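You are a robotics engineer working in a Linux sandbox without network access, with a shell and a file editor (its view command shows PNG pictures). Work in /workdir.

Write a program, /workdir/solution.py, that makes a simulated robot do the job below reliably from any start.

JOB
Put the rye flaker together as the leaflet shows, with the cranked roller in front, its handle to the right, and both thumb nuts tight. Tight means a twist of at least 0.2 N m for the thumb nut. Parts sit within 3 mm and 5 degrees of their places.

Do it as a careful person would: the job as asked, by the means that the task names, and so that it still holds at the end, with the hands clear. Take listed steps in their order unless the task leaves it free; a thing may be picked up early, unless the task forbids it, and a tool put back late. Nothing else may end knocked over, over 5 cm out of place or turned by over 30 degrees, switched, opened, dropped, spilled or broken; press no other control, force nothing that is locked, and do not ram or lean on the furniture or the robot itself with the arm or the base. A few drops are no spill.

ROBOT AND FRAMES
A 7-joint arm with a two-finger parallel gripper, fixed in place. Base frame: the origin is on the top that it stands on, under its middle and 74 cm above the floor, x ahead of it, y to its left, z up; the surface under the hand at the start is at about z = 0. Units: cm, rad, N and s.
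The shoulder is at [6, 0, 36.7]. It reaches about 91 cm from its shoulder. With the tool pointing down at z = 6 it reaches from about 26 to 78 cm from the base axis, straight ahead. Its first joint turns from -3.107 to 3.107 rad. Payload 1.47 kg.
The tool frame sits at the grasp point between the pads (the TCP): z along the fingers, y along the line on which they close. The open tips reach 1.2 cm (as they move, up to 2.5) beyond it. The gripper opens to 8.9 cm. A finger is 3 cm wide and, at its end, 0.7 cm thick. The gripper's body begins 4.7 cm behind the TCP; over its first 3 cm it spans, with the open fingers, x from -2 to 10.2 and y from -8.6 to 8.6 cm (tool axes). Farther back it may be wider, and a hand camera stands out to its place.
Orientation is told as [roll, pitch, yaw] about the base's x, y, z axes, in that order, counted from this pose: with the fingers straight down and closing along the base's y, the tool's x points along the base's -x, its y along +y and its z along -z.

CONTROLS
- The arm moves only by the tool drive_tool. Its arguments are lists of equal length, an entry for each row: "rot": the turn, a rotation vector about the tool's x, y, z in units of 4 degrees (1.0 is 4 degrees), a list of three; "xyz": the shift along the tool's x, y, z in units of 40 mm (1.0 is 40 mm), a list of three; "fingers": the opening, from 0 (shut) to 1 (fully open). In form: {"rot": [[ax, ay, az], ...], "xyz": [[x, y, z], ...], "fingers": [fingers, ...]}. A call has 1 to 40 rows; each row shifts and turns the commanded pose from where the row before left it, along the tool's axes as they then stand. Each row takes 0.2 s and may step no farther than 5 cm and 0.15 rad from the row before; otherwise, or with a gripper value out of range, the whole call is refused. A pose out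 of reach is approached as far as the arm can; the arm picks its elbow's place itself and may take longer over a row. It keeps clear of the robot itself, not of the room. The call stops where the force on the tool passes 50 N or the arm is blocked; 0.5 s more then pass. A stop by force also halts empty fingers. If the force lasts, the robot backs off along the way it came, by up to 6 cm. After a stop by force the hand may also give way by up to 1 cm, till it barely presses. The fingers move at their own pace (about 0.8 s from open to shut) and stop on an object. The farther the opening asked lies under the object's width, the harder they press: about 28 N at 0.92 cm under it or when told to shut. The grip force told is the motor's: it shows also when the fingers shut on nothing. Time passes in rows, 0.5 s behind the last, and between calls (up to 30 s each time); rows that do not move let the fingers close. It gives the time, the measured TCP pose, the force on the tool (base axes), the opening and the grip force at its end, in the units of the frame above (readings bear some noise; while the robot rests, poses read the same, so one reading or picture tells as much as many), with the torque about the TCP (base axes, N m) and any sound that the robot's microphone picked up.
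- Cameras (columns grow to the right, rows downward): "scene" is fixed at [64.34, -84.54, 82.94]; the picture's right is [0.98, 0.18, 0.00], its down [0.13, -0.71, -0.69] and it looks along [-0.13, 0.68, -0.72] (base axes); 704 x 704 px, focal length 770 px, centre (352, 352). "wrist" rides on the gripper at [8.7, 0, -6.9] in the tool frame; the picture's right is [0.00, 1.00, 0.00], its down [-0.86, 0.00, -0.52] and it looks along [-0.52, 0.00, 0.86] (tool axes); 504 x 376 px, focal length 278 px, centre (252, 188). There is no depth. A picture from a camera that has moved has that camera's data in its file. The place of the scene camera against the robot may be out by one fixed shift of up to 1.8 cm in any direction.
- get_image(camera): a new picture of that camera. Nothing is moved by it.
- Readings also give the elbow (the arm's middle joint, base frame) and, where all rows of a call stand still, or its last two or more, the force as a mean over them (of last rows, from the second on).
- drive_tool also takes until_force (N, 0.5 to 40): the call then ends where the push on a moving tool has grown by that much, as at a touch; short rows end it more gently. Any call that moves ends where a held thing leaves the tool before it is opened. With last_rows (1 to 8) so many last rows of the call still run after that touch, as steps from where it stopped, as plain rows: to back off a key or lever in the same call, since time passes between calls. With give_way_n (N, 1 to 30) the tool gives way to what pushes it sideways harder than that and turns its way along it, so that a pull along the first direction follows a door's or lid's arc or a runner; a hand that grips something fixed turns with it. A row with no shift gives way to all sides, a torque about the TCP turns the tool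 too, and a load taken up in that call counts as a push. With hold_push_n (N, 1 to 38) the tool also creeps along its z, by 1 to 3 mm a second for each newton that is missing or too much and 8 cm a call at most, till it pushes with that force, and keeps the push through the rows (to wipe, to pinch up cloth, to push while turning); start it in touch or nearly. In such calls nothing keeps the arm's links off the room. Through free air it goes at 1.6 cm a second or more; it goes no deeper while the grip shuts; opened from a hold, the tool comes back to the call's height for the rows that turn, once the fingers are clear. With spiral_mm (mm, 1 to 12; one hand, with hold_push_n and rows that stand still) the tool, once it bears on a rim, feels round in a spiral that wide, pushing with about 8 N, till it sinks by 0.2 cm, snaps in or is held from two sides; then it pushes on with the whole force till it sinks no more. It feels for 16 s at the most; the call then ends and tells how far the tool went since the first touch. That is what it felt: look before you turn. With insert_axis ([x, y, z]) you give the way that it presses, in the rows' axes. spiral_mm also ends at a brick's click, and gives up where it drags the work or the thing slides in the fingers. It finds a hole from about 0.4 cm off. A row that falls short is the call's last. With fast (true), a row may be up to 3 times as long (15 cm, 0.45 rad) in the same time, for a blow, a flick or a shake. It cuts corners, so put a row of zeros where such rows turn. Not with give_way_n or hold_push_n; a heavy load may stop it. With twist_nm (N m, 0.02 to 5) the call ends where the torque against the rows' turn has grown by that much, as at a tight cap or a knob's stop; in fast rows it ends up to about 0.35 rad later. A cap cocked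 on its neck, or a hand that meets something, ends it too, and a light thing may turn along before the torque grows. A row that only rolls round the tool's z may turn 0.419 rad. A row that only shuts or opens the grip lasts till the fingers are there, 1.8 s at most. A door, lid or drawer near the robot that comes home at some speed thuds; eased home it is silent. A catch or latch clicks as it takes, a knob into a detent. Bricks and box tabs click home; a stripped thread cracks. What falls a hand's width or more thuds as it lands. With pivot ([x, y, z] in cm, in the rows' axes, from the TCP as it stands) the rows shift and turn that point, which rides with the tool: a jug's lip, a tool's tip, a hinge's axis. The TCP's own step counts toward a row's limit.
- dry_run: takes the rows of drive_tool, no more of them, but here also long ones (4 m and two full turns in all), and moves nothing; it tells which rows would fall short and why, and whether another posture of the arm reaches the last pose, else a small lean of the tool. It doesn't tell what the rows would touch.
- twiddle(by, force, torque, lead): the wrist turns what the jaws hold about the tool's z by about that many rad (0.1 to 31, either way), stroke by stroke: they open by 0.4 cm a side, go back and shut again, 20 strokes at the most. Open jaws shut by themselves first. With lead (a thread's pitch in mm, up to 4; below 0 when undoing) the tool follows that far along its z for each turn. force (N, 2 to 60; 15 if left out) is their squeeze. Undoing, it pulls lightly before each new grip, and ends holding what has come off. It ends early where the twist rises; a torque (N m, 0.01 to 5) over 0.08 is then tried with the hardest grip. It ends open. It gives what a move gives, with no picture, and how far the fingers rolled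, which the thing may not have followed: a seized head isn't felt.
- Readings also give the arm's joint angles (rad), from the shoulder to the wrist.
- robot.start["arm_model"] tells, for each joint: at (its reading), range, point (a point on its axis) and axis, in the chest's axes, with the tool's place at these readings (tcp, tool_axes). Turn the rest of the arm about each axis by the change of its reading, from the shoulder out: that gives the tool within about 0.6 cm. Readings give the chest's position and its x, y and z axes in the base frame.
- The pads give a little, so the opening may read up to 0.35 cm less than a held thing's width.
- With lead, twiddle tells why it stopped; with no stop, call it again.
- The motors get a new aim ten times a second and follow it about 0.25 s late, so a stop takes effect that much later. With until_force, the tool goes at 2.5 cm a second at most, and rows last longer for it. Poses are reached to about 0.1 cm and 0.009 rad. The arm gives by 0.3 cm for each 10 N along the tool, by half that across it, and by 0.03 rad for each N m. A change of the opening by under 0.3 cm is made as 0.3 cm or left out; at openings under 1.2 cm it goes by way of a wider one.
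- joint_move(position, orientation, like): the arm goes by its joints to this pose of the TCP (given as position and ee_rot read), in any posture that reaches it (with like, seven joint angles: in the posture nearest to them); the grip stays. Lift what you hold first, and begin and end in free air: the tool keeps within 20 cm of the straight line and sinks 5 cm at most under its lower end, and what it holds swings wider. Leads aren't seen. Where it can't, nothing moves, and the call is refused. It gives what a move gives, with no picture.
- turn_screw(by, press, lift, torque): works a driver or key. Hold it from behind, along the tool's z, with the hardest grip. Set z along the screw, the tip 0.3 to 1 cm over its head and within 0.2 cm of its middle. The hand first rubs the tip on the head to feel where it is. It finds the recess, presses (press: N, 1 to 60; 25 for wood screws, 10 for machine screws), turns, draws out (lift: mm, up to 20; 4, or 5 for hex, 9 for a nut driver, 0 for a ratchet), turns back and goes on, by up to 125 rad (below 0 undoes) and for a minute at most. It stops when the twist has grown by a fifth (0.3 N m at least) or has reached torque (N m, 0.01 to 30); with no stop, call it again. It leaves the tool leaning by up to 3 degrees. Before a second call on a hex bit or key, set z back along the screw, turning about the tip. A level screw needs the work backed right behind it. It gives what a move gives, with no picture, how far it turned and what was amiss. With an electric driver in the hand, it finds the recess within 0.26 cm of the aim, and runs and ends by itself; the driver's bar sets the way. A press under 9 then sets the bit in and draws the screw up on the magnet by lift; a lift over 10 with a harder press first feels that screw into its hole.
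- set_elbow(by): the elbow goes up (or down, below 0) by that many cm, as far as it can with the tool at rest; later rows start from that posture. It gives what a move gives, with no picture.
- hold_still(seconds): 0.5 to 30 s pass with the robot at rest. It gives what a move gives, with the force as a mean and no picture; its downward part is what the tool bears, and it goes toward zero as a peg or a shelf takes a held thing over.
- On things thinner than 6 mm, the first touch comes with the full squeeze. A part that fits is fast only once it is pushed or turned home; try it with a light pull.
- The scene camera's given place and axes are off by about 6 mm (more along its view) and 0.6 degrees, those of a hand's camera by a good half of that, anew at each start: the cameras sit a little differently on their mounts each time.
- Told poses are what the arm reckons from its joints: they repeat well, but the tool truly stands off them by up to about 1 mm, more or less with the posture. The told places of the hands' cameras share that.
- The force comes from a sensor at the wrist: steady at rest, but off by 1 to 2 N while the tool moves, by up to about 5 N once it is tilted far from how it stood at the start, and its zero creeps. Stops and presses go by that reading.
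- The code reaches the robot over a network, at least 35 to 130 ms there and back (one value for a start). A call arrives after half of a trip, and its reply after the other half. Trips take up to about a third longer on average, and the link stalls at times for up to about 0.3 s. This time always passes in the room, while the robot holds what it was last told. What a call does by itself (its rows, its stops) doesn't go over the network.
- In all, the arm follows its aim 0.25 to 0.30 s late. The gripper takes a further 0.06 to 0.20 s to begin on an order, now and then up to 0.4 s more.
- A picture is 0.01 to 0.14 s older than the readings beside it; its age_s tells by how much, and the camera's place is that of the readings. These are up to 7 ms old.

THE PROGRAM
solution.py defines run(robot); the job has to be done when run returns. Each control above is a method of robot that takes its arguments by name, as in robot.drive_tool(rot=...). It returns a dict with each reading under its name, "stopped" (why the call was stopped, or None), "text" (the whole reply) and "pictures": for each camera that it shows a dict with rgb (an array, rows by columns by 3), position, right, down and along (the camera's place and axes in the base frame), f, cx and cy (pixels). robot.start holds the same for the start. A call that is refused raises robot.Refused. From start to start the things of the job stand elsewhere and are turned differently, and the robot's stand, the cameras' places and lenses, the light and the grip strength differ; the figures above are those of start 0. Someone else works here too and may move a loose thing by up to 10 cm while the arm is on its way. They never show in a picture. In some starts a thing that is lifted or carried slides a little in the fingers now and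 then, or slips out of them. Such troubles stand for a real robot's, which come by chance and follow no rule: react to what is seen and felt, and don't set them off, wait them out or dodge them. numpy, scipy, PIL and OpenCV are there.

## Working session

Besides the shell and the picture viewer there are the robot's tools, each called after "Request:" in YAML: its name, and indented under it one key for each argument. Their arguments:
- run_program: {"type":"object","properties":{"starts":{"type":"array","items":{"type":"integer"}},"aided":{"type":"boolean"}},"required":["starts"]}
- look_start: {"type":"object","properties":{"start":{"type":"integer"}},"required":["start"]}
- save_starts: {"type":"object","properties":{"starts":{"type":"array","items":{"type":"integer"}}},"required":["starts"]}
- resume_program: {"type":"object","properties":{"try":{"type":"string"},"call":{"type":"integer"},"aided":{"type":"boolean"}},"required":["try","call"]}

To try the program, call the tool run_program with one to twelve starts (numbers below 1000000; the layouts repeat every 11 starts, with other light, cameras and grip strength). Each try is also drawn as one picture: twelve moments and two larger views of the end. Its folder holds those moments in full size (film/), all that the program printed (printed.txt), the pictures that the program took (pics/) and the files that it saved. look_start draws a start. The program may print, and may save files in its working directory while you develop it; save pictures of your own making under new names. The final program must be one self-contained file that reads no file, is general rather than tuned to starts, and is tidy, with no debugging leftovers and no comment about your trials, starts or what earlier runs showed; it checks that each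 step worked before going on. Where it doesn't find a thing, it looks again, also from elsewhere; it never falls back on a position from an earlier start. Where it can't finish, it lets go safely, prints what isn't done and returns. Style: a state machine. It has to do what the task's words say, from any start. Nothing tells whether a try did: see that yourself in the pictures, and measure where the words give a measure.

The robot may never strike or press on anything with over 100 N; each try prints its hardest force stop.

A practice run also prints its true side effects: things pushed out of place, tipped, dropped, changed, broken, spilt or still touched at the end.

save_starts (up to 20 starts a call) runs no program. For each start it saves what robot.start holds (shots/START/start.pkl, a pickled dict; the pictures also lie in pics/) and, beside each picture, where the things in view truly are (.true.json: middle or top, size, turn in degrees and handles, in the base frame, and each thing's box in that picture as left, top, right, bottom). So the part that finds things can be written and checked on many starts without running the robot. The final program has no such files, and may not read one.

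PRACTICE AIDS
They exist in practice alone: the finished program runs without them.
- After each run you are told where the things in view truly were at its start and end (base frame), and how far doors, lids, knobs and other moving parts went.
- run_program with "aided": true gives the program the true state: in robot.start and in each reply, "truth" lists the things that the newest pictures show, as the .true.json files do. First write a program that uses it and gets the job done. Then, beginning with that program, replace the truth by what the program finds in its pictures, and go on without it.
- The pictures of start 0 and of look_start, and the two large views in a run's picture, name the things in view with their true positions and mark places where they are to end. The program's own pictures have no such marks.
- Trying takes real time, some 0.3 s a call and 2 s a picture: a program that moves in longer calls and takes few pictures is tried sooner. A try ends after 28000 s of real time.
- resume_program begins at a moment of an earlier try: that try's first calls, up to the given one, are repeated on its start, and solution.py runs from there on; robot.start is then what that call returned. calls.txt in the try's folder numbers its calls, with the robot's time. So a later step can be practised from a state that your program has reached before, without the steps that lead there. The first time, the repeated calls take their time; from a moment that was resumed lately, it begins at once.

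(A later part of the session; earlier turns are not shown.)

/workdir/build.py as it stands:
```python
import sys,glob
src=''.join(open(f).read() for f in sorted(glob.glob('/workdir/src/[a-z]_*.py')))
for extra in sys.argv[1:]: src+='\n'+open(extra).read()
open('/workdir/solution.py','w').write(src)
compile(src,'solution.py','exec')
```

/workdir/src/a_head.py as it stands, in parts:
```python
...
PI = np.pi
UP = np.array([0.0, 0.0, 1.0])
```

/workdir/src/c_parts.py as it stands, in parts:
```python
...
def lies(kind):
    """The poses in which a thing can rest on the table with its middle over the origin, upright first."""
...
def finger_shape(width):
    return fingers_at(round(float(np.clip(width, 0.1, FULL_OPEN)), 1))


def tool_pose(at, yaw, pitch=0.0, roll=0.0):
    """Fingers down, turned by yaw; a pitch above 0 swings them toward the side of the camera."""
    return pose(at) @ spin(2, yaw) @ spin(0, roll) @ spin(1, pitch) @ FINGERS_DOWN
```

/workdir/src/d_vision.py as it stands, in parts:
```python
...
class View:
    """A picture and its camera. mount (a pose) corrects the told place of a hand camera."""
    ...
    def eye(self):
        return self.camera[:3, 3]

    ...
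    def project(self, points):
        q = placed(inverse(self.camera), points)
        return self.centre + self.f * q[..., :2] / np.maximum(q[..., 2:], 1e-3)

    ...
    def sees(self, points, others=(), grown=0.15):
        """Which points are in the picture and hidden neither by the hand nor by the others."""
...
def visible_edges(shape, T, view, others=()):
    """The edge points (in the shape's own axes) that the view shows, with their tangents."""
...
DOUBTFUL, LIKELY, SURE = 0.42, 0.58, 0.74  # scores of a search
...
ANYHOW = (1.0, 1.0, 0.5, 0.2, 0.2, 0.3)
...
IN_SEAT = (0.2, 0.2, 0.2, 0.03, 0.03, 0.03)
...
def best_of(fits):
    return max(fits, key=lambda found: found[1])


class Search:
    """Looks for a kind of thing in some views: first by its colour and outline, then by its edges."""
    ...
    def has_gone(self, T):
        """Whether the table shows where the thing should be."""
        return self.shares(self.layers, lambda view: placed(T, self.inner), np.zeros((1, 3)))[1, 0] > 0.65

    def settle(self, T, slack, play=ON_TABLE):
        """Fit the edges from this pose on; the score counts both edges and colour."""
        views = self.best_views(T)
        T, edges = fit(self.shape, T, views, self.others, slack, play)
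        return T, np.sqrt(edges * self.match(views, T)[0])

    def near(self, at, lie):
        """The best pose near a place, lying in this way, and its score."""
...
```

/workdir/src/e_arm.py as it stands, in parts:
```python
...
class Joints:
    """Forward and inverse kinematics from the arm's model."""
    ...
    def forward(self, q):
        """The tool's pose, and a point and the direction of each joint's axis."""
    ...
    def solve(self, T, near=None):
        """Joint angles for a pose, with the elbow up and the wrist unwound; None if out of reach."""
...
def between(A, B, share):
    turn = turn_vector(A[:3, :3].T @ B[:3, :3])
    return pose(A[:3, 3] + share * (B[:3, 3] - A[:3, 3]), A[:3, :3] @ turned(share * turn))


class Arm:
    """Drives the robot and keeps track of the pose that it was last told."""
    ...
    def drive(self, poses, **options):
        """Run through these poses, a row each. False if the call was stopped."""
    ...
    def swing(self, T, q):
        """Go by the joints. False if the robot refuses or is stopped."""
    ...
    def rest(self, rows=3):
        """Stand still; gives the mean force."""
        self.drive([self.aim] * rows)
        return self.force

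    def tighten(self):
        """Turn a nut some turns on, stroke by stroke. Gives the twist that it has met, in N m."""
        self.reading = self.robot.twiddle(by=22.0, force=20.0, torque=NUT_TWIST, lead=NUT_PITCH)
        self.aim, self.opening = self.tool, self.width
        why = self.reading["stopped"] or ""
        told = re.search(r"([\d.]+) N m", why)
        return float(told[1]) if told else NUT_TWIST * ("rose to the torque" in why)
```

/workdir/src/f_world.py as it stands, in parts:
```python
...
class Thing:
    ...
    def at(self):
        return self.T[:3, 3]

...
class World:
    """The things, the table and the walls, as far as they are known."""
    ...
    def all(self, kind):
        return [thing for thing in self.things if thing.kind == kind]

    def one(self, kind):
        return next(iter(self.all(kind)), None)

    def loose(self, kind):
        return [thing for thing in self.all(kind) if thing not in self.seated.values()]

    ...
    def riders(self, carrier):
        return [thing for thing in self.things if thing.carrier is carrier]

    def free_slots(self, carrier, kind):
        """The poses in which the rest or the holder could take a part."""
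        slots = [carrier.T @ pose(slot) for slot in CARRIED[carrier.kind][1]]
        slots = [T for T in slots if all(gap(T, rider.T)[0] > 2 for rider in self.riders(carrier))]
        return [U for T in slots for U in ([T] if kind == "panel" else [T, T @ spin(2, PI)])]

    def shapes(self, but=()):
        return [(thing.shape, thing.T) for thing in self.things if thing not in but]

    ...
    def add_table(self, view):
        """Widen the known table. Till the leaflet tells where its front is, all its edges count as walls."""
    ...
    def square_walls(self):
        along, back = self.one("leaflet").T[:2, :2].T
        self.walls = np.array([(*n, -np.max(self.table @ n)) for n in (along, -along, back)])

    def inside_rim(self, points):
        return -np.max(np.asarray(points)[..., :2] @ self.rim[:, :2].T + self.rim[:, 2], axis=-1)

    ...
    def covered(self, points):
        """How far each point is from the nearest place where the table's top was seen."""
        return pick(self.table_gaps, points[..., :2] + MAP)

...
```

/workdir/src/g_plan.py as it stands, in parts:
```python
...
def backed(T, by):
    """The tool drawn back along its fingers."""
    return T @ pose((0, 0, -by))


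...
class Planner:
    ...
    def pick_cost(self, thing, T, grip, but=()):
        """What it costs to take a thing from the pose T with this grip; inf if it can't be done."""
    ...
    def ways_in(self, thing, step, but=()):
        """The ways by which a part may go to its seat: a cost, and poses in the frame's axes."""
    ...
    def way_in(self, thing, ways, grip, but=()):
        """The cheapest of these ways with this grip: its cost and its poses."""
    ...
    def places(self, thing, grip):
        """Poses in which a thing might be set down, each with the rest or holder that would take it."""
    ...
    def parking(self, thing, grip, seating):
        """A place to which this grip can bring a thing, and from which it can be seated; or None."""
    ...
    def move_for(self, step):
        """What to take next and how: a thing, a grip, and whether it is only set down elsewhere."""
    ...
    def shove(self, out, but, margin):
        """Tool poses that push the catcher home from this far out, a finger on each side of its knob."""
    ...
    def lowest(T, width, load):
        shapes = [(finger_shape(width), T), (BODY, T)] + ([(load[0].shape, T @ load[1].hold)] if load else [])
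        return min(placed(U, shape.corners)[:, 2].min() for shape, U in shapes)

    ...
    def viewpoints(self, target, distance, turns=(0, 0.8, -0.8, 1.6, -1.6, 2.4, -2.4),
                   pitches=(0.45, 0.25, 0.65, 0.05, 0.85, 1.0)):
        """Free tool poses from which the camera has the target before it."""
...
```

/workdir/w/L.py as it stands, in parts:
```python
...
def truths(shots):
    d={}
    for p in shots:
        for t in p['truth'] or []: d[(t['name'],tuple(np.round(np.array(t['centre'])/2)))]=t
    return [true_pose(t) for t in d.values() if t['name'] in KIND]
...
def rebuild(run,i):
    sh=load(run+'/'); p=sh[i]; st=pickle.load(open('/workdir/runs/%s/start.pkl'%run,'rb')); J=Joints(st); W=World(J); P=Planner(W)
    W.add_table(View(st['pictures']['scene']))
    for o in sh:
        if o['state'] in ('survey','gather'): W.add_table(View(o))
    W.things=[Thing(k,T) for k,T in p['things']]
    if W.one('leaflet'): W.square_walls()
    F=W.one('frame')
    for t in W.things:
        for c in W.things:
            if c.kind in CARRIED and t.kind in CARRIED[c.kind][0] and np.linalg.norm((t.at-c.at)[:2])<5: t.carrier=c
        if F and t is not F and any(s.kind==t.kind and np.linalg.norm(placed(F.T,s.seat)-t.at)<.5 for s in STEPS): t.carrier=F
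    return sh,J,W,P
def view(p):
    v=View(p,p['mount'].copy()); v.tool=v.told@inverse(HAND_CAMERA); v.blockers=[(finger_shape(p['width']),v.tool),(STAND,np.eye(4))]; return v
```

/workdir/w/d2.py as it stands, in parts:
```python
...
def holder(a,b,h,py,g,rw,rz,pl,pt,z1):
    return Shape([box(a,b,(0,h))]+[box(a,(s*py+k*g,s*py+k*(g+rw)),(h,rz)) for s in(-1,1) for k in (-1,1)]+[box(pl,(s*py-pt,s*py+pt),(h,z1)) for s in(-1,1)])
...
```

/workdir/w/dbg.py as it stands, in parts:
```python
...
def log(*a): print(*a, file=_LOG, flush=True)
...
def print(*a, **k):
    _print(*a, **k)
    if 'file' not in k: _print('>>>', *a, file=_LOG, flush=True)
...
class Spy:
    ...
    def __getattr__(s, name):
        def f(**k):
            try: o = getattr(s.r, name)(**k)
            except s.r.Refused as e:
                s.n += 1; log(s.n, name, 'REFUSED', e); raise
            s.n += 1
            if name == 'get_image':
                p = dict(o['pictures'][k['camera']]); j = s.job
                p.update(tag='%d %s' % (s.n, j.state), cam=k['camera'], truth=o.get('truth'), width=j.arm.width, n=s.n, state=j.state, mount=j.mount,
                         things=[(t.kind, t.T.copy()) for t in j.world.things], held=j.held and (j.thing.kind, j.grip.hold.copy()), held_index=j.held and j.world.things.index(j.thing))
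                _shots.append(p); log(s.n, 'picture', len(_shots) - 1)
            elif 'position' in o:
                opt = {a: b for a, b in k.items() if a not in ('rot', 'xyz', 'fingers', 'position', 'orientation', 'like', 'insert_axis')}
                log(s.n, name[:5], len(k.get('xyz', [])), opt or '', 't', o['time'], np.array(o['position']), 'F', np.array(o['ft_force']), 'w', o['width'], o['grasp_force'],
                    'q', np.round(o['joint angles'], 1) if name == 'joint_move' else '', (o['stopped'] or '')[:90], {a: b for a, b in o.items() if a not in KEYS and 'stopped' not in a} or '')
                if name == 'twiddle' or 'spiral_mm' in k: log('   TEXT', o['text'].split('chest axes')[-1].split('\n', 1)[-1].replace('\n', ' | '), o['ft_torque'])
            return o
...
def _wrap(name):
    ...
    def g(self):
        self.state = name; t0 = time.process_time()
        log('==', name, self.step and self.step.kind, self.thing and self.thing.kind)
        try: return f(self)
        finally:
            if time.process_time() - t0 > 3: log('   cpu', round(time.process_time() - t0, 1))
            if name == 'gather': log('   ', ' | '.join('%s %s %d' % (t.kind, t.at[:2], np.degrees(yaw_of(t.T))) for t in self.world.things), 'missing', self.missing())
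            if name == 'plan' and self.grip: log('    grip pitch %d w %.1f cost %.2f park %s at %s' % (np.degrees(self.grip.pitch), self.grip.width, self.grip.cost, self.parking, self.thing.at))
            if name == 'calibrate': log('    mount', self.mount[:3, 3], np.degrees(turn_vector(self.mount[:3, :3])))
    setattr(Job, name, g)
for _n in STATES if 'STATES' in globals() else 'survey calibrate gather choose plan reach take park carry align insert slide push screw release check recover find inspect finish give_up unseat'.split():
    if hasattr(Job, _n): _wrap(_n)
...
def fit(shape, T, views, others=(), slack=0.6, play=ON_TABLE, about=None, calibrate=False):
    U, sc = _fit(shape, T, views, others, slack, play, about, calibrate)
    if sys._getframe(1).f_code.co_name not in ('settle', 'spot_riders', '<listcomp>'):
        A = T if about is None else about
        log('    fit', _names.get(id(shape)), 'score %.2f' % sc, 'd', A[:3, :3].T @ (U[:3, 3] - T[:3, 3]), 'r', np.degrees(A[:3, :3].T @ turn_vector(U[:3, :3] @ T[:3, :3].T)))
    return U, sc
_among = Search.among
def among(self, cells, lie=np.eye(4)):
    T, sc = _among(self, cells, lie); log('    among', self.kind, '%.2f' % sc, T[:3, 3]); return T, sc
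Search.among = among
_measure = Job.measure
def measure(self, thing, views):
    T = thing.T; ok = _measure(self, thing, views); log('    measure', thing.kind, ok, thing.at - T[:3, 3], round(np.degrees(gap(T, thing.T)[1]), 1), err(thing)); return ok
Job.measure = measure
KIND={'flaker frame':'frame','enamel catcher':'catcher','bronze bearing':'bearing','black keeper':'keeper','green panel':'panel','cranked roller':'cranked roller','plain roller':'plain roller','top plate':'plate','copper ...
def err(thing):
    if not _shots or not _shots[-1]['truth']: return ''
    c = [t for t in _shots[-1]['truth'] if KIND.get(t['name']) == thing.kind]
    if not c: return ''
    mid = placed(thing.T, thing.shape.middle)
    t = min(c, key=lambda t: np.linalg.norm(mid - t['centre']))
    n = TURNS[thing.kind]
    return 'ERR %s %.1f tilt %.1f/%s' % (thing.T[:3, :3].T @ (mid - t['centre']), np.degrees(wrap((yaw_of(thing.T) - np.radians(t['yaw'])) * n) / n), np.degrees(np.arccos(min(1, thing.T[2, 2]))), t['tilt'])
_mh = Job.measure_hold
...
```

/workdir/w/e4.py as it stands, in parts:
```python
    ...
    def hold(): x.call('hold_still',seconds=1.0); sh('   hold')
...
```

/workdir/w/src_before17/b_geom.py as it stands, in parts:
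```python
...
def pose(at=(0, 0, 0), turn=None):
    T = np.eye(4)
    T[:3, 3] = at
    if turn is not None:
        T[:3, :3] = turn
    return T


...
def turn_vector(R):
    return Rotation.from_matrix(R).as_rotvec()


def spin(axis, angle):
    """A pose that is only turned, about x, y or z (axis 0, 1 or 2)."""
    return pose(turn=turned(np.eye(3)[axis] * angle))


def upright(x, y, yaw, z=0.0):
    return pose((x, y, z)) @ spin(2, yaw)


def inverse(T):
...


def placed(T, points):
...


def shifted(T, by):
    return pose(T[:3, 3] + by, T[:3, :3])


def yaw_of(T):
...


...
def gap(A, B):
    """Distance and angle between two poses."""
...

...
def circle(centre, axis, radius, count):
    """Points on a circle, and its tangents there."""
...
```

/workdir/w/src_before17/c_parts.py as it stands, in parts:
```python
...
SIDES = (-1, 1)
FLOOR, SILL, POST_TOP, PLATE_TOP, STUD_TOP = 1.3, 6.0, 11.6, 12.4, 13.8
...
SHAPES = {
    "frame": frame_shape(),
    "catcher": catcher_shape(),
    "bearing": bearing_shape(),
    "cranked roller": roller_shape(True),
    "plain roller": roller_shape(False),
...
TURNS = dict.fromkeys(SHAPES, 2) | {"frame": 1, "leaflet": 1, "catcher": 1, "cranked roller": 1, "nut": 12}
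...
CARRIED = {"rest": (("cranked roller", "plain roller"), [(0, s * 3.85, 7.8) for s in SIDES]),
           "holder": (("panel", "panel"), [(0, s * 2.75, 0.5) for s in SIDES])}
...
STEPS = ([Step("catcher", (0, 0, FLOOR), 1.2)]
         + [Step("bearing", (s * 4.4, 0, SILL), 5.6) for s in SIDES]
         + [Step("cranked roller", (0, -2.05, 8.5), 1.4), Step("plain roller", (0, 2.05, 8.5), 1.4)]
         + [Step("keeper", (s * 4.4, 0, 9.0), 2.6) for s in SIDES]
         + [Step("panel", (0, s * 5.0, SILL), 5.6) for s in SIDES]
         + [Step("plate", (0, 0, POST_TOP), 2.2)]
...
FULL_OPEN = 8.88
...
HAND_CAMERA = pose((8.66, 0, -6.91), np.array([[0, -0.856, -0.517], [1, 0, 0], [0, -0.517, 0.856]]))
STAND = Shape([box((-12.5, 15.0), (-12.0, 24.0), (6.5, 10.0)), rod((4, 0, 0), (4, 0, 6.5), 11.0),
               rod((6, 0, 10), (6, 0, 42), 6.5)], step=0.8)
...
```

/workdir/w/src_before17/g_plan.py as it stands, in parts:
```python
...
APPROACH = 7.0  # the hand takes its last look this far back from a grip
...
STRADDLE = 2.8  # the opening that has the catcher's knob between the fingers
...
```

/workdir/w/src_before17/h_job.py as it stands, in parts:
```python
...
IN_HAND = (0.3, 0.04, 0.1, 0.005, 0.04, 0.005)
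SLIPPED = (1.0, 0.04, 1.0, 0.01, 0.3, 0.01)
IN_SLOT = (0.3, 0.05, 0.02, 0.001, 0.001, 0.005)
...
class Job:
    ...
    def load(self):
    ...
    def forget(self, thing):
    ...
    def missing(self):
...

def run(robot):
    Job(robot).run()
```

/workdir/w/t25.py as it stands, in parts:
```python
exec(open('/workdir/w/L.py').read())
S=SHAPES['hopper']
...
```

```bash
cd /workdir && cat > src/h_hand.py <<'E'


# ---------------------------------------------------------------- moving with and without a part

class Trouble(Exception):
    """A step has gone wrong."""


class Hand:
    """The arm's moves round the known things, and the part that it holds."""

    def __init__(self, robot):
        self.robot, self.arm = robot, Arm(robot)
        self.world = World(self.arm.joints)
        self.planner = Planner(self.world)
        self.mount = np.eye(4)  # how the camera sits, against how it is told to
        self.load = None  # the held thing and its grip
        self.sighted = None  # the thing's pose in the fingers when it was last seen there
        self.gripped = 0.0  # the opening at which the fingers stopped on it
        self.unloaded = np.zeros(3)  # the force that is read while it touches nothing
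        self.lost = None  # where a thing went missing

    def lose(self, thing, where):
        self.world.forget(thing)
        self.lost = where * (1, 1, 0)

    def check_load(self):
        shut_on = self.gripped > 0.3 and self.arm.width < self.gripped - min(0.6, 0.6 * self.gripped)
        if self.load and (self.arm.let_go or shut_on):
            thing, self.load = self.load[0], None
            self.lose(thing, self.arm.tool[:3, 3])
            raise Trouble(f"the {thing.kind} has left the fingers")

    def line(self, T, **options):
        there = max(gap(self.arm.aim, T)) < 1e-3 or self.arm.line(T, **options)
        self.check_load()
        if not there:
            raise Trouble("a straight move fell short")

    def feel(self, T, force, speed):
        touched = self.arm.feel(T, force, speed)
        self.check_load()
        return touched

    def travel(self, goal, detour=True):
        """Go to a pose over all that stands between."""
        arm, joints = self.arm, self.arm.joints
        route = self.planner.route(arm.aim, arm.q, goal, arm.width, self.load)
        if route is None and detour:
            bearing = (joints.bearing(goal[:3, 3]) + joints.bearing(arm.aim[:3, 3])) / 2
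            self.travel(tool_pose(joints.shoulder + placed(spin(2, bearing), (44, 0, 0)), bearing + PI), False)
            return self.travel(goal, False)
        if route is None:
            self.planner.barred.append(goal)
            raise Trouble("no free way")
        up, q_start, down, q_end = route
        for T in up:
            self.line(T)
        pieces = int(abs(q_end[0] - q_start[0]) / 1.2) + 1
        for k, q in enumerate(np.linspace(q_start, q_end, pieces + 1)[1:], 1):
            there = arm.swing(down[-1] if k == pieces else joints.forward(q)[0], q)
            self.check_load()
            if not there:
                self.planner.barred.append(goal)
                raise Trouble("the arm would not swing there")
        for T in down[-2::-1]:
            self.line(T, settle=int(T is down[0]))

    def look(self):
        arm = self.arm
        view = View(self.robot.get_image(camera="wrist")["pictures"]["wrist"], self.mount)
        arm.aim = view.told @ inverse(HAND_CAMERA)
        view.blockers = [(finger_shape(arm.width), arm.aim), (STAND, np.eye(4))]
        if self.load:
            self.load[0].T = arm.aim @ self.load[1].hold
        return view

    def look_at(self, target, distance, **options):
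        """A list with a picture of the target, or an empty one if the camera can't get there."""
        self.arm.grip(FULL_OPEN)
        for T in itertools.islice(self.planner.viewpoints(target, distance, **options), 3):
            try:
                self.travel(T, detour=False)
            except Trouble:
                continue
            return [self.look()]
        return []

    def close_on(self, thing, grip):
        """Shut the fingers on the thing between them."""
        arm, planned = self.arm, grip.tool(thing.T)
        arm.grip(grip.width - 1.2)
        arm.rest(2)
        if not -0.5 < arm.width - grip.width < 0.3:
            raise Trouble(f"the fingers missed the {thing.kind}")
        view = self.look()
        off = inverse(planned) @ arm.aim
        grip.hold = pose(-off[:3, 3] * (1, 0, 1)) @ spin(1, -turn_vector(off[:3, :3])[1]) @ grip.hold
        self.sighted = self.sight(thing, grip.hold, view)
        self.load, self.gripped, thing.carrier = (thing, grip), arm.width, None

    def let_go(self, T, carrier):
        """Leave the held part at this pose and rise."""
        self.check_load()
        (thing, grip), self.load = self.load, None
        thing.T, thing.carrier = T, carrier
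        self.arm.grip(grip.loose)
        self.arm.rest(1)
        self.line(shifted(self.arm.aim, APPROACH * UP), speed=10.0, settle=1)

    def sight(self, thing, like, view):
        """A gripped thing's pose in the tool's axes, as the picture has it."""
        tool, others = self.arm.aim, self.world.shapes([thing])
        T, score = fit(thing.shape, tool @ like, [view], others, 0.3, IN_HAND, tool)
        if self.arm.width > 0.6:  # a sheet is seen edge on, which tells too little
            U, slipped = fit(thing.shape, tool @ like, [view], others, 0.9, SLIPPED, tool)
            T, score = (U, slipped) if slipped > score + 0.06 else (T, score)
        if score < 0.3:
            raise Trouble(f"the {thing.kind} is not in the fingers as it should be")
        return inverse(tool) @ T

    def follow_slide(self, view):
        """Correct the grip if the part has slid between the fingers. True if it has."""
        (thing, grip), tool = self.load, self.arm.aim
        sighted = self.sight(thing, self.sighted, view)
        points, tangents = visible_edges(thing.shape, tool @ sighted, view)
        now, along, before = (view.project(placed(tool @ T, p)) for T, p in
                              ((sighted, points), (sighted, points + 0.01 * tangents), (self.sighted, points)))
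        normals = (along - now)[:, ::-1] * (1, -1) / np.linalg.norm(along - now, axis=1, keepdims=True)
        if np.percentile(np.abs(np.sum(normals * (now - before), 1)), 85) < 3.0:
            return False
        grip.hold, self.sighted = sighted @ inverse(self.sighted) @ grip.hold, sighted
        thing.T = tool @ grip.hold
        return True

    def bring(self, T, **options):
        """Move the held part straight to a pose."""
        self.line(self.load[1].tool(T), **options)

    def left_to(self, T, way):
        """How far the held part still has to go along this way."""
        return (self.load[1].tool(T)[:3, 3] - self.arm.tool[:3, 3]) @ way

    def lead(self, T, within, way=-UP, beyond=0.6):
        """Lead the held part along a way till it rests at T, or `within` that much of it.

        Where it catches, the hand gives way to the sideways push; where it meets a flat, it tries beside.
        """
        arm, first, before = self.arm, self.arm.aim[:3, 3], np.inf
        beside = (circle(np.zeros(3), way, radius, 6)[0][k] for radius in (0.2, 0.35, 0.5) for k in (0, 3, 1, 4, 2, 5))
        for _ in range(18):
            self.feel(shifted(arm.aim, (self.left_to(T, way) + beyond) * way), 4.0, 2.0)
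            left, touch = self.left_to(T, way), arm.aim
            if left < 0.15 or before - 0.05 < left < within:
                return
            arm.drive([shifted(touch, 0.15 * way)] * 3)
            push, before = arm.force - self.unloaded, left
            against = -push @ way
            aside = push + against * way
            if np.linalg.norm(aside) > 0.5 + 0.1 * against:
                step = aside * min(0.03 + 0.04 / np.linalg.norm(aside), 0.14 / np.linalg.norm(aside))
                arm.drive([shifted(touch, step)])
            elif against > 2.5 and left > within:
                step = first + next(beside) - touch[:3, 3]
                arm.drive([shifted(touch, -0.2 * way), shifted(touch, step - (step @ way + 0.2) * way)])
        raise Trouble(f"the {self.load[0].kind} stops {self.left_to(T, way):.1f} cm short of its place")
E
cat > src/i_eyes.py <<'E'


# ---------------------------------------------------------------- finding and measuring

# Rings of pictures round the arm: radius, spacing and offset. The later ones fill the gaps of the first.
SCANS = (((30, 0.7, 0.0), (66, 0.42, 0.0)), ((48, 0.6, 0.3), (80, 0.35, 0.2)), ((20, 0.8, 0.4), (58, 0.4, 0.1)))
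SEARCH_ORDER = ("plate", "catcher", "hopper", "cranked roller", "plain roller", "bearing", "panel", "keeper", "nut")


def closest_turn(kind, T, like):
    """Of the poses in which the thing looks as at T, the one nearest to another."""
    return min((T @ spin(2, 2 * PI * k / TURNS[kind]) for k in range(TURNS[kind])), key=lambda U: gap(U, like)[1])


class Eyes:
    """Keeps the world up to date from the hand camera's pictures."""

    def __init__(self, hand):
        self.hand, self.world = hand, hand.world
        self.views = []  # the pictures taken since something was last moved
        self.scans = itertools.cycle(SCANS)

    def scan(self):
        """Take pictures of the whole table from high up."""
        hand, world = self.hand, self.world
        targets = [tuple(placed(spin(2, a), (radius, 0, 0)) + world.joints.shoulder * (1, 1, 0))
                   for radius, spacing, first in next(self.scans) for a in np.arange(first - 2.8, 2.8, spacing)]
        while on_table := [target for target in targets if world.inside_rim(target) > 2]:
            target = min(on_table, key=lambda at: np.linalg.norm(at - hand.arm.tool[:3, 3]))
            targets.remove(target)
            for view in hand.look_at(np.array(target), 46.0):
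                self.views.append(view)
                world.add_table(view)

    def look_round(self, at, distance, turns):
        for turn in turns:
            self.views += self.hand.look_at(at, distance, turns=(turn, turn - 0.5, turn + 0.5))

    def spot_leaflet(self):
        """Its foot covers a wide patch of the table, whose top shows before it and to both sides."""
        world, tried = self.world, []
        under = [(x, y, 0) for x in np.linspace(-18, 18, 9) for y in (3, 7, 11)]
        beside = [(x, -2, 0) for x in np.linspace(-20, 20, 11)] + [(s * 23, y, 0) for s in SIDES for y in (0, 4, 8)]
        cells = world.cells()
        cells = cells[(np.abs(world.covered(cells) - 1) < 0.8) & (np.linalg.norm(cells, axis=1) > 25)]
        for yaw in np.arange(0, 2 * PI, 0.07):
            hidden, shown = (np.mean(world.covered(cells[:, None] + placed(spin(2, yaw), points)) > 1.5, axis=1)
                             for points in (under, beside))
            merit = hidden * (1 - shown)
            tried += [(merit[k], yaw, *cells[k, :2]) for k in np.argsort(merit)[-3:]]
        search, fits = Search("leaflet", self.views), []
        for _, yaw, x, y in sorted(tried, reverse=True):
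            T = upright(x, y, yaw)
            if len(fits) < 8 and all(gap(T, U)[0] > 3 or gap(T, U)[1] > 0.15 for U, _ in fits):
                fits.append(search.settle(search.settle(T, 4.0)[0], 1.0))
        T, score = best_of(fits)
        if score > LIKELY:
            world.things.append(Thing("leaflet", T))
            world.square_walls()

    def calibrate(self, frame, views):
        """Fit the camera's mount to pictures of the frame from all sides. False if they don't agree."""
        mount = self.hand.mount
        for start in sorted(itertools.product((0, -0.6, 0.6), repeat=3), key=np.linalg.norm):
            mount[:], T = pose(start), frame.T
            for slack in (0.9, 0.6, 0.3):
                T, score = fit(frame.shape, T, views, slack=slack, calibrate=True)
            if score > 0.7:
                frame.T = T
                return True
        mount[:] = np.eye(4)
        return False

    def search(self, kind, cells, ways, views, but=(), fallen=False):
        search = Search(kind, views, self.world.shapes(but))
        T, score = search.among(cells, ways)
        if fallen and score > 0:
            U, free = search.settle(T, 0.6, ANYHOW)
            return (U, free) if free > score + 0.05 else (T, score)
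        return T, score

    def spot(self, kind, cells, fallen=False):
        """Add a thing of this kind to the world if the pictures show one; a doubtful one is seen from closer."""
        ways = lies(kind) if fallen else [np.eye(4)]
        T, score = self.search(kind, cells, ways, self.views, fallen=fallen)
        if DOUBTFUL < score < (1.0 if fallen else 0.68):
            middle = placed(T, SHAPES[kind].middle)
            self.look_round(middle, 30.0, (-0.9, 0.9))
            T, score = self.search(kind, self.world.cells(middle, 4.0), ways, self.views, fallen=fallen)
        if score > LIKELY:
            self.world.things.append(Thing(kind, T))
            self.world.things[-1].fallen = fallen
        return score > LIKELY

    def spot_riders(self, carrier):
        """Which of its parts a carrier holds in which slot."""
        world = self.world
        for kind in CARRIED[carrier.kind][0]:
            if kind in world.missing() and (slots := world.free_slots(carrier, kind)):
                T, score = best_of(fit(SHAPES[kind], T, self.views, world.shapes(), 0.4, IN_SLOT, T) for T in slots)
                if score > 0.35 and not Search(kind, self.views, world.shapes()).has_gone(T):
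                    world.things.append(Thing(kind, T, carrier))

    def spot_parts(self, cells, fallen):
        """Find the missing parts; `fallen` names the kinds that may lie in any way."""
        world = self.world
        for kind, (kinds, _) in CARRIED.items():
            if set(kinds) & set(world.missing()) - fallen and (world.one(kind) or self.spot(kind, cells)):
                self.spot_riders(world.one(kind))
        for kind in SEARCH_ORDER:
            if kind in fallen or not any(kind in kinds for kinds, _ in CARRIED.values()):
                while kind in world.missing() and self.spot(kind, cells, kind in fallen):
                    pass

    def measure(self, thing, view):
        """Bring a thing's pose up to date; False if it is not there."""
        world = self.world
        if thing.carrier:
            if not self.measure(thing.carrier, view):
                return False
            thing.T, score = fit(thing.shape, thing.T, [view], world.shapes([thing]), 0.3, IN_SLOT, thing.T)
            return score > 0.4
        if thing.kind == "frame" and self.measure_frame(view):
            return True
        search = Search(thing.kind, [view], world.shapes([thing]))
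        ways = lies(thing.kind) if thing.fallen else [np.eye(4)]
        middle = thing.middle * (1, 1, 0)
        T, score = best_of([search.settle(thing.T, 0.5)] + [search.near(middle, lie) for lie in ways])
        if score < SURE:
            T, score = best_of([(T, score), self.search(thing.kind, world.cells(middle, 13.0), ways, [view], [thing])])
        if score > LIKELY:
            world.move(thing, closest_turn(thing.kind, T, thing.T))
        return score > LIKELY

    def measure_frame(self, view):
        """Refine the frame's pose if the picture shows enough of it; False if it is not there."""
        frame = self.world.one("frame")
        others = self.world.shapes([frame])
        if len(visible_edges(frame.shape, frame.T, view, others)[0]) < 250:
            return True
        T, score = fit(frame.shape, frame.T, [view], others, 0.35)
        if score > 0.45:
            self.world.move(frame, T)
        return score > 0.45

    def still_there(self, thing, view):
        T, score = fit(thing.shape, thing.T, [view], self.world.shapes([thing]), 0.4, IN_SEAT)
        return score > 0.35 and gap(T, thing.T)[0] < 0.5

    def notice_changes(self, view, but):
        """Follow the other things that have been moved out of this picture's places. True if there are any."""
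        world, changed = self.world, False
        for thing in [thing for thing in world.things if thing not in but and not thing.carrier]:
            if view.sees(thing.middle[None])[0] and thing.kind != "leaflet":
                search = Search(thing.kind, [view], world.shapes([thing, *world.riders(thing)]))
                if search.has_gone(thing.T) and not self.still_there(thing, view):
                    changed = True
                    if not self.measure(thing, view) and thing.kind != "frame":
                        self.hand.lose(thing, thing.middle)
        return changed

    def in_seat(self, thing, step, views):
        """Whether a part sits in its seat; if not, it gets the pose in which it is seen, or is lost."""
        frame, others = self.world.one("frame"), self.world.shapes([thing])
        out = -frame.T[:3, 1] if step.kind == "catcher" else UP
        seat = closest_turn(thing.kind, frame.T @ pose(step.seat), thing.T)
        fits = [fit(thing.shape, shifted(seat, far * out), views, others, 0.3, IN_SEAT) for far in (0, 0.6, 1.2, 2, 3)]
        T, score = best_of([(fits[0][0], fits[0][1] + 0.08)] + fits[1:])
        far, angle = gap(T, seat)
        if score < 0.4:
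            self.hand.lose(thing, seat[:3, 3])
            return False
        swings = thing.kind in ("cranked roller", "plain roller", "nut")
        seated = far < 0.35 and (angle < 0.07 or swings)
        thing.T = seat if seated else T
        return seated
E
cat > src/j_job.py <<'E'


# ---------------------------------------------------------------- the job

MOST_TRIES = 20  # plans and troubles in one step


class Job:
    """The state machine. Each state is a method that returns the next state; a Trouble leads to `recover`."""

    def __init__(self, robot):
        self.robot, self.hand = robot, Hand(robot)
        self.arm, self.world, self.planner = self.hand.arm, self.hand.world, self.hand.planner
        self.eyes = Eyes(self.hand)
        self.step = self.thing = self.grip = self.path = None
        self.parking = False  # the thing in hand is only to be set down elsewhere
        self.fallen = set()  # the kinds of which a part may have fallen
        self.tries = collections.Counter()

    def run(self):
        state = self.rise
        while state:
            try:
                state = state()
            except (Trouble, self.robot.Refused) as trouble:
                print("trouble:", trouble)
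                state = self.recover

    @property
    def frame(self):
        return self.world.one("frame")

    def seat(self, height=0.0):
        """The pose of the part that far over its seat."""
        return shifted(self.frame.T @ self.path[-1], height * UP)

    # ------------------------------------------------------------ getting to know the table

    def rise(self):
        """Bring the hand high over the table, away from the walls and from the arm itself."""
        arm, world = self.arm, self.world
        world.add_table(View(self.robot.start["pictures"]["scene"]))
        cells = world.cells(radius=55.0)
        cramped = np.maximum(18 - world.inside_rim(cells), 0) + np.maximum(38 - arm.joints.radius(cells.T), 0)
        start = cells[np.argmin(np.linalg.norm(cells - arm.aim[:3, 3], axis=1) + 5 * cramped)]
        for x, y in (arm.aim[:2, 3], start[:2]):
            arm.line(pose((x, y, 36.0), arm.aim[:3, :3]))
        return self.survey

    def survey(self):
        """Look over the table for the leaflet and the frame."""
        eyes, world = self.eyes, self.world
        self.tries[None] += 4
        eyes.scan()
        if not world.one("leaflet"):
            eyes.spot_leaflet()
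        if not world.one("leaflet"):
            raise Trouble("the leaflet was not found")
        world.unknown = 11.0
        T, score = eyes.search("frame", world.cells(), [np.eye(4)], eyes.views)
        if score < DOUBTFUL:
            raise Trouble("the frame was not found")
        world.things.append(Thing("frame", T))
        return self.calibrate

    def calibrate(self):
        """See the frame from all sides; that tells how the camera sits on the hand."""
        eyes, frame, leaflet, views = self.eyes, self.frame, self.world.one("leaflet"), []
        for turn in (-2.4, -0.8, 0.8, 2.4):
            views += self.hand.look_at(frame.at + 7 * UP, 22.0, turns=(turn, 0.8 * turn, 1.15 * turn), pitches=(0, 0.2))
        eyes.views += views
        if len(views) < 3 or not eyes.calibrate(frame, views):
            self.world.forget(frame)
            raise Trouble("the frame does not look as it should")
        leaflet.T = Search("leaflet", eyes.views).settle(leaflet.T, 1.0)[0]
        return self.find

    def find(self):
        """Look for the missing parts: where one was lost, then all over the table, then lying in any way."""
        eyes, world, lost = self.eyes, self.world, self.hand.lost
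        world.unknown, self.hand.lost = 11.0, None
        if lost is not None:
            eyes.look_round(lost, 36.0, (0, -1.6, 1.6))
        eyes.spot_parts(world.cells() if lost is None else world.cells(lost, 25.0), self.fallen)
        for scan in range(3):
            if world.missing():
                eyes.scan()
                eyes.spot_parts(world.cells(), self.fallen | set(world.missing() if scan else ()))
        world.unknown, eyes.views = 8.5, []
        if world.missing():
            print("not found:", ", ".join(world.missing()))
        return self.choose

    # ------------------------------------------------------------ taking a part

    def choose(self):
        """Take up the leaflet's next step."""
        self.step = next((step for step in STEPS if step not in self.world.seated), None)
        if self.step is None:
            return self.inspect
        return self.plan if self.world.loose(self.step.kind) else self.give_up

    def plan(self):
        """Choose a part and a grip; a part may first have to go to a better place."""
        self.tries[self.step] += 1
        if self.hand.lost is not None:
            return self.find
        if self.tries[self.step] > MOST_TRIES:
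            return self.give_up
        self.thing = self.world.loose(self.step.kind)[0]
        if self.thing.kind == "catcher" and self.thing.carrier:
            return self.push
        move = self.planner.move_for(self.step)
        if move is None:
            print(f"no way to bring the {self.step.kind} to its seat")
            return self.give_up
        self.thing, self.grip, self.parking = move
        return self.reach

    def reach(self):
        """Go over the part and look at it once more: it or a neighbour may have been moved."""
        thing, grip, before = self.thing, self.grip, self.thing.T
        self.arm.grip(grip.opening)
        self.hand.travel(backed(grip.tool(before), APPROACH))
        view = self.hand.look()
        if not self.eyes.measure(thing, view):
            self.hand.lose(thing if thing.carrier in (None, self.frame) else thing.carrier, thing.middle)
            raise Trouble(f"the {thing.kind} is not where it was")
        far, angle = gap(before, thing.T)
        if self.eyes.notice_changes(view, [thing, thing.carrier]) or far > 1.5 or angle > 0.3:
            return self.plan
        return self.take if np.isfinite(self.planner.pick_cost(thing, thing.T, grip)) else self.plan

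    def take(self):
        """Come down round the part, grip it and lift it clear."""
        hand, thing = self.hand, self.thing
        tool = self.grip.tool(thing.T)
        hand.line(backed(tool, 5.5))
        if hand.feel(backed(tool, 4.0), 5.0, 2.5) or not self.eyes.still_there(thing, hand.look()):
            raise Trouble(f"the {thing.kind} is no longer before the fingers")
        if hand.feel(tool, 5.0, 2.5) and gap(self.arm.tool, tool)[0] > 0.2:
            raise Trouble(f"the fingers met something on the way to the {thing.kind}")
        lift = self.step.entry + 0.6 if thing.carrier is self.frame else LIFT
        hand.close_on(thing, self.grip)
        hand.line(shifted(tool, lift * UP), speed=8.0)
        return self.park if self.parking else self.carry

    def park(self):
        """Set the part down on a free place, or in its rest or holder."""
        hand, thing, grip = self.hand, self.thing, self.grip
        seating = self.planner.seating(thing, self.step) if thing.kind == self.step.kind else ()
        place = self.planner.parking(thing, grip, seating) or self.planner.parking(thing, grip, ())
        if place is None:
            raise Trouble(f"no place to set the {thing.kind} down")
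        T, carrier = place
        hand.travel(grip.tool(shifted(T, 5 * UP)))
        hand.unloaded = self.arm.rest()
        view = hand.look()
        if self.tries[self.step] < MOST_TRIES:
            hand.follow_slide(view)
        if carrier:
            slot = inverse(carrier.T) @ T
            self.eyes.measure(carrier, view)
            T = carrier.T @ slot
        hand.bring(shifted(T, LIFT * UP), speed=8.0, settle=1)
        hand.lead(T, 0.5 if carrier else 1.2)
        hand.let_go(T, carrier)
        return self.plan

    # ------------------------------------------------------------ seating it

    def carry(self):
        """Bring the part over its seat."""
        planner, thing = self.planner, self.thing
        self.path = planner.way_in(thing, planner.ways_in(thing, self.step), self.grip)[1]
        if self.path is None:
            return self.park
        self.hand.travel(self.grip.tool(self.frame.T @ self.path[0]))
        return self.align

    def align(self):
        """Measure the part and the frame in one picture, from high up and again just over the guides."""
        hand = self.hand
        hand.unloaded = self.arm.rest()
        for height in (0.7, 0.3):
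            view = hand.look()
            slid = hand.follow_slide(view)
            if not self.eyes.measure_frame(view):
                if not self.eyes.measure(self.frame, view):
                    raise Trouble("the frame is not where it was")
                return self.back_out
            if slid and self.planner.way_in(self.thing, [(0, self.path)], self.grip)[1] is None:
                return self.back_out
            hand.bring(shifted(self.frame.T @ self.path[1], (self.step.entry + height) * UP), speed=8.0, settle=2)
        return {"catcher": self.slide, "nut": self.screw}.get(self.step.kind, self.insert)

    def insert(self):
        self.hand.lead(self.seat(), 0.6)
        self.hand.let_go(self.seat(), self.frame)
        return self.check

    def slide(self):
        """Lower the catcher before its rails and slide it in as far as the hand can go."""
        hand, start = self.hand, self.frame.T @ self.path[1]
        hand.lead(shifted(start, -0.1 * UP), 0.35)
        hand.line(shifted(self.arm.aim, 0.15 * UP))
        hand.lead(self.seat(), 0.3, self.frame.T[:3, 1], beyond=0.0)
        hand.let_go(self.seat(-0.1), self.frame)
        return self.push

    def push(self):
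        """Push the catcher home."""
        hand, catcher = self.hand, self.thing
        tools = self.planner.shove(placed(inverse(self.frame.T), catcher.at)[1], [catcher], 0.2)
        if tools is None:
            raise Trouble("no room to push the catcher")
        above, start, end, away = tools
        self.arm.grip(STRADDLE)
        hand.travel(above)
        if hand.feel(start, 5.0, 2.5):
            raise Trouble("the fingers met something before the catcher")
        hand.feel(end, 4.0 + self.tries[self.step], 2.0)
        hand.line(away, speed=10.0, settle=1)
        return self.check

    def screw(self):
        """Put the nut on its stud and turn it till it is tight."""
        self.hand.lead(self.seat(THREAD_START), 0.35)
        for _ in range(6):
            twist = self.arm.tighten()
            if twist >= TIGHT:
                break
        self.hand.gripped = 0.0
        self.hand.let_go(self.seat(), self.frame)
        if twist < TIGHT:
            raise Trouble("the nut does not come tight")
        return self.check

    def check(self):
        """See that the part sits in its seat."""
        view = self.hand.look()
        self.eyes.measure_frame(view)
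        if not self.eyes.in_seat(self.thing, self.step, [view]):
            raise Trouble(f"the {self.thing.kind} does not sit in its seat")
        self.world.seated[self.step] = self.thing
        return self.choose

    # ------------------------------------------------------------ troubles and the end

    def recover(self):
        """Get clear of whatever went wrong, and go on from what is known now."""
        arm, hand = self.arm, self.hand
        self.tries[self.step] += 2
        if self.tries[self.step] > MOST_TRIES:
            return self.give_up
        if self.step is None:
            return self.find if self.frame else self.survey
        if hand.load:
            return self.back_out
        if self.thing not in self.world.things and not self.thing.carrier:
            self.fallen.add(self.thing.kind)
        arm.grip(max(arm.opening, arm.width, self.grip.loose))
        if arm.aim[2, 3] < STUD_TOP + 4:
            arm.feel(backed(arm.aim, APPROACH), 10.0)
        return self.plan

    def back_out(self):
        """Draw the held part out of its guides; try again once, and after that grip it anew."""
        arm, frame = self.arm, self.frame
        self.tries[self.step] += 1
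        rise = STUD_TOP + 1.5 - self.planner.lowest(arm.aim, arm.width, self.hand.load)
        if np.linalg.norm((arm.aim[:3, 3] - frame.at)[:2]) > 18:
            rise = LIFT
        self.hand.feel(shifted(arm.aim, max(rise, 0.5) * UP), 20.0, 2.5)
        return self.park if self.parking or self.tries[self.step] % 6 < 3 else self.carry

    def inspect(self):
        """Look at the whole flaker from two sides, with the hand well clear."""
        eyes, world = self.eyes, self.world
        eyes.look_round(self.frame.at + 10 * UP, 30.0, (-1.2, 1.2))
        views, eyes.views = eyes.views, []
        for step, thing in list(world.seated.items()):
            shown = sum(len(visible_edges(thing.shape, thing.T, view, world.shapes([thing]))[0]) for view in views)
            if shown > 100 and not eyes.in_seat(thing, step, views):
                del world.seated[step]
                return self.choose
        print("the flaker is together")
        return None

    def give_up(self):
        """Set down what is held, go clear and tell what is left."""
        arm, hand = self.arm, self.hand
        try:
            if hand.load:
                self.park()
        except (Trouble, self.robot.Refused):
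            if hand.load:
                arm.feel(shifted(arm.aim, -arm.aim[2, 3] * UP), 4.0)
                arm.grip(self.grip.loose)
        arm.feel(shifted(arm.aim, APPROACH * UP), 10.0)
        print("not done:", ", ".join(step.kind for step in STEPS if step not in self.world.seated))
        return None


def run(robot):
    Job(robot).run()
E
rm src/h_job.py
python3 - <<'E'
s=open('/workdir/w/dbg.py').read()
s=s.replace('''mount=j.mount,
                         things=[(t.kind, t.T.copy()) for t in j.world.things], held=j.held and (j.thing.kind, j.grip.hold.copy()), held_index=j.held and j.world.things.index(j.thing))''','''mount=j.hand.mount.copy() if j.step else j.hand.mount,
                         things=[(t.kind, t.T.copy()) for t in j.world.things], held=j.hand.load and (j.thing.kind, j.grip.hold.copy()), held_index=j.hand.load and j.world.things.index(j.thing))''')
s=s.replace("if name == 'gather': log('   ', ' | '.join('%s %s %d' % (t.kind, t.at[:2], np.degrees(yaw_of(t.T))) for t in self.world.things), 'missing', self.missing())","if name == 'find': log('   ', ' | '.join('%s %s %d' % (t.kind, t.at[:2], np.degrees(yaw_of(t.T))) for t in self.world.things), 'missing', self.world.missing())")
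s=s.replace("log('    grip pitch %d w %.1f cost %.2f park %s at %s' % (np.degrees(self.grip.pitch), self.grip.width","log('    grip tilt %d w %.1f cost %.2f park %s at %s' % (np.degrees(np.arccos(min(1, -self.grip.tool(self.thing.T)[2, 2]))), self.grip.width")
s=s.replace("self.mount[:3, 3], np.degrees(turn_vector(self.mount[:3, :3]))","self.hand.mount[:3, 3], np.degrees(turn_vector(self.hand.mount[:3, :3]))")
s=s.replace("'survey calibrate gather choose plan reach take park carry align insert slide push screw release check recover find inspect finish give_up unseat'","'rise survey calibrate plan reach take park carry align insert slide push screw check recover back_out find inspect give_up'")
s=s.replace("not in ('settle', 'spot_riders', '<listcomp>')","not in ('settle', 'spot_riders', '<genexpr>')")
a=s.index('_among = '); b=s.index("KIND={")
s=s[:a]+'''_among = Search.among
def among(self, cells, ways):
    T, sc = _among(self, cells, ways); log('    among', self.kind, '%.2f' % sc, T[:3, 3], 'up %.2f' % T[2, 2]); return T, sc
Search.among = among
_measure = Eyes.measure
def measure(self, thing, view):
    T = thing.T; ok = _measure(self, thing, view); log('    measure', thing.kind, ok, thing.at - T[:3, 3], round(np.degrees(gap(T, thing.T)[1]), 1), err(thing)); return ok
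Eyes.measure = measure
_in_seat = Eyes.in_seat
def in_seat(self, thing, step, views):
    ok = _in_seat(self, thing, step, views); log('    in_seat', thing.kind, ok, err(thing)); return ok
Eyes.in_seat = in_seat
'''+s[b:]
a=s.index('_mh = '); b=s.index('def run(robot)')
s=s[:a]+'''_mh = Hand.follow_slide
def follow_slide(self, view):
    r = _mh(self, view); log('    hold', 'SLID' if r else '', err(self.load[0])); return r
Hand.follow_slide = follow_slide
_mf = Eyes.measure_frame
def measure_frame(self, view):
    r = _mf(self, view); F = self.world.one('frame'); log('    frame', r, F.at, round(np.degrees(yaw_of(F.T)), 2), err(F)); return r
Eyes.measure_frame = measure_frame
'''+s[b:]
open('/workdir/w/dbg.py','w').write(s)
s=open('/workdir/w/L.py').read()
s=s.replace("if o['state'] in ('survey','gather')","if o['state'] in ('survey','gather','find')")
s=s.replace("t.carrier=F\n    return","t.carrier=F\n    for s in STEPS:\n        for t in W.things:\n            if F and s.kind==t.kind and np.linalg.norm(placed(F.T,s.seat)-t.at)<.5: W.seated[s]=t\n    return")
open('/workdir/w/L.py','w').write(s)
E
cat > w/t9.py <<'E'
exec(open('/workdir/w/L.py').read())
def layout(s):
    sh=load('007_start%d/'%s); tr=truths(sh); J=Joints(start(s)); W=World(J); P=Planner(W)
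    for p in sh:
        if p['tag']!='scene0': W.add_table(View(p))
    W.things=[Thing(k,T) for k,T in tr]; W.square_walls(); F=W.one('frame'); W.unknown=8.5
    for t in W.things:
        if 'roller' in t.kind: t.carrier=W.one('rest')
        if t.kind=='panel': t.carrier=W.one('holder')
    return J,W,P,F
def go(P,now,goal,width,load):
    r=P.route(now,P.joints.solve(now),goal,width,load)
    if r is None: print('NOROUTE',end=' ')
    elif len(r[0])>2 or len(r[2])>2: print('bend%d,%d'%(len(r[0]),len(r[2])),end=' ')
    return goal
def do(P,W,F,step,now):
    t0=time.time()
    for rep in range(4):
        r=P.move_for(step)
        if not r: break
        t,g,park=r; go(P,now,backed(g.tool(t.T),APPROACH),g.opening,None); now=shifted(g.tool(t.T),LIFT*UP); t.carrier=None
        if not park: break
        print('(park %s p%.0f w%.1f)'%(t.kind[:4],np.degrees(np.arccos(min(1,-now[2,2]))),g.width),end=' ')
        T,c=P.parking(t,g,P.seating(t,step) if t.kind==step.kind else ()); go(P,now,g.tool(shifted(T,5*UP)),g.width,(t,g)); t.T,t.carrier=T,c; now=shifted(g.tool(T),7*UP)
    if r and not r[2]:
        c,path=P.way_in(t,P.ways_in(t,step),g); go(P,now,g.tool(F.T@path[0]),g.width,(t,g)); now=shifted(g.tool(F.T@path[-1]),7*UP)
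        print('%s p%.0f w%.1f %s%.0fs |'%(step.kind[:4],np.degrees(np.arccos(min(1,-now[2,2]))),g.width,'y%.1f,%.1f '%(path[1][1,3],path[2][1,3]) if step.kind=='catcher' else '',time.time()-t0),end=' ',flush=True)
    else: t=W.loose(step.kind)[0]; print('%s FAIL %.0fs |'%(step.kind,time.time()-t0),end=' ',flush=True)
    t.T=F.T@pose(step.seat); t.carrier=F; W.seated[step]=t
    return now
if sys.argv[0].endswith('t9.py'):
  for s in map(int,sys.argv[1:]):
    J,W,P,F=layout(s); print('\n',s,end=' '); now=tool_pose(F.at+30*UP,J.bearing(F.at)+PI)
    for step in STEPS: now=do(P,W,F,step,now)
E
python3 build.py w/dbg.py && (timeout 550 python3 w/t9.py 0 1 2 3 4 5 > w/o1 2>&1 & timeout 550 python3 w/t9.py 6 7 8 9 10 > w/o2 2>&1; wait; cat w/o1 w/o2)
```

```text
 0 (park catc p10 w5.6) catc p0 w5.6 y-11.9,-6.0 14s | bear p0 w1.6 1s | bear p0 w1.6 1s | cran p0 w4.0 1s | plai p0 w3.0 1s | keep p10 w1.6 1s | keep p0 w1.6 1s | pane p0 w0.4 1s | pane p0 w0.4 1s | plat p0 w3.9 1s | nut p0 w2.6 1s | nut p0 w2.6 1s | (park hopp p38 w0.1) hopp p0 w5.5 2s | 
 1 (park catc p20 w5.6) catc p0 w5.6 y-11.9,-6.0 16s | bear p0 w1.6 1s | bear p0 w1.6 1s | (park keep p0 w1.6) cran p0 w4.0 4s | plai p0 w3.0 1s | keep p0 w1.6 1s | keep p0 w1.6 1s | pane p0 w0.4 1s | pane p0 w0.4 1s | bend3,2 plat p10 w5.3 1s | nut p0 w2.6 1s | nut p0 w2.6 1s | hopp p0 w5.5 1s | 
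 2 catc p0 w5.6 y-6.0,-6.0 6s | bear p0 w1.6 0s | bear p0 w1.6 1s | cran p0 w4.0 1s | plai p0 w3.0 1s | keep p0 w1.6 0s | keep p0 w1.6 0s | pane p0 w0.4 1s | pane p0 w0.4 1s | bend3,2 plat p20 w3.9 1s | nut p0 w2.6 1s | nut p0 w2.6 1s | hopp p0 w5.5 0s | 
 3 catc p10 w5.6 y-11.9,-5.0 4s | bear p0 w1.6 1s | bear p0 w1.6 1s | cran p0 w4.0 1s | plai p0 w3.0 1s | keep p0 w1.6 1s | keep p20 w1.6 1s | pane p0 w0.4 1s | pane p0 w0.4 1s | bend3,2 plat p10 w5.3 1s | nut p0 w2.6 1s | nut p0 w2.6 1s | hopp p10 w5.5 1s | 
 4 catc p20 w5.6 y-7.7,-5.0 4s | bear p0 w1.6 1s | bear p0 w1.6 1s | cran p0 w4.0 1s | plai p0 w3.0 1s | keep p0 w1.6 1s | (park keep p30 w7.9) keep p0 w1.6 2s | pane p0 w0.4 1s | pane p0 w0.4 1s | plat p10 w3.9 1s | nut p0 w2.6 1s | nut p0 w2.6 1s | hopp p10 w5.5 1s | 
 5 (park catc p30 w5.6) catc p0 w5.6 y-7.7,-6.0 14s | bear p0 w1.6 1s | (park bear p10 w7.9) bear p0 w1.6 2s | (park nut p0 w2.6) cran p0 w4.0 5s | plai p0 w3.0 1s | keep p0 w1.6 1s | keep p0 w1.6 1s | pane p0 w0.4 1s | pane p0 w0.4 1s | plat p0 w3.9 1s | nut p0 w2.6 1s | nut p0 w2.6 1s | hopp p0 w5.5 1s | 
 6 (park catc p0 w5.6) catc p0 w5.6 y-9.5,-6.0 14s | bear p0 w1.6 1s | bear p10 w1.6 0s | cran p0 w4.0 1s | plai p0 w3.0 1s | keep p10 w1.6 1s | keep p0 w1.6 1s | pane p0 w0.4 1s | pane p0 w0.4 1s | bend3,2 plat p10 w3.9 1s | nut p0 w2.6 1s | nut p0 w2.6 1s | hopp p0 w5.5 1s | 
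 7 (park catc p20 w5.6) catc p0 w5.6 y-11.9,-6.0 14s | bear p0 w1.6 1s | (park bear p30 w1.6) Traceback (most recent call last):
  File "/workdir/w/t9.py", line 34, in <module>
    for step in STEPS: now=do(P,W,F,step,now)
                           ~~^^^^^^^^^^^^^^^^
  File "/workdir/w/t9.py", line 21, in do
    t,g,park=r; go(P,now,backed(g.tool(t.T),APPROACH),g.opening,None); now=shifted(g.tool(t.T),LIFT*UP); t.carrier=None
                ~~^^^^^^^^^^^^^^^^^^^^^^^^^^^^^^^^^^^^^^^^^^^^^^^^^^^
  File "/workdir/w/t9.py", line 12, in go
    r=P.route(now,P.joints.solve(now),goal,width,load)
  File "/workdir/src/g_plan.py", line 314, in route
    pairs = itertools.product(self.lifts(T, q, width, load), self.lifts(goal, q_goal, width, load))
                              ~~~~~~~~~~^^^^^^^^^^^^^^^^^^^
  File "/workdir/src/g_plan.py", line 277, in lifts
    here = min(self.room_at(T, q, width, load), 1.5)
               ~~~~~~~~~~~~^^^^^^^^^^^^^^^^^^^
  File "/workdir/src/g_plan.py", line 252, in room_at
    least = min(self.world.hand_room(T, width, but), self.world.arm_room(q, but))
                                                     ~~~~~~~~~~~~~~~~~~~^^^^^^^^
  File "/workdir/src/f_world.py", line 113, in arm_room
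    balls = self.joints.balls(q)
  File "/workdir/src/e_arm.py", line 62, in balls
    T, points, _ = self.forward(q)
                   ~~~~~~~~~~~~^^^
  File "/workdir/src/e_arm.py", line 24, in forward
    R = R @ turned(self.axes[i] * (q[i] - self.zero[i]))
                                   ~^^^
TypeError: 'NoneType' object is not subscriptable
```

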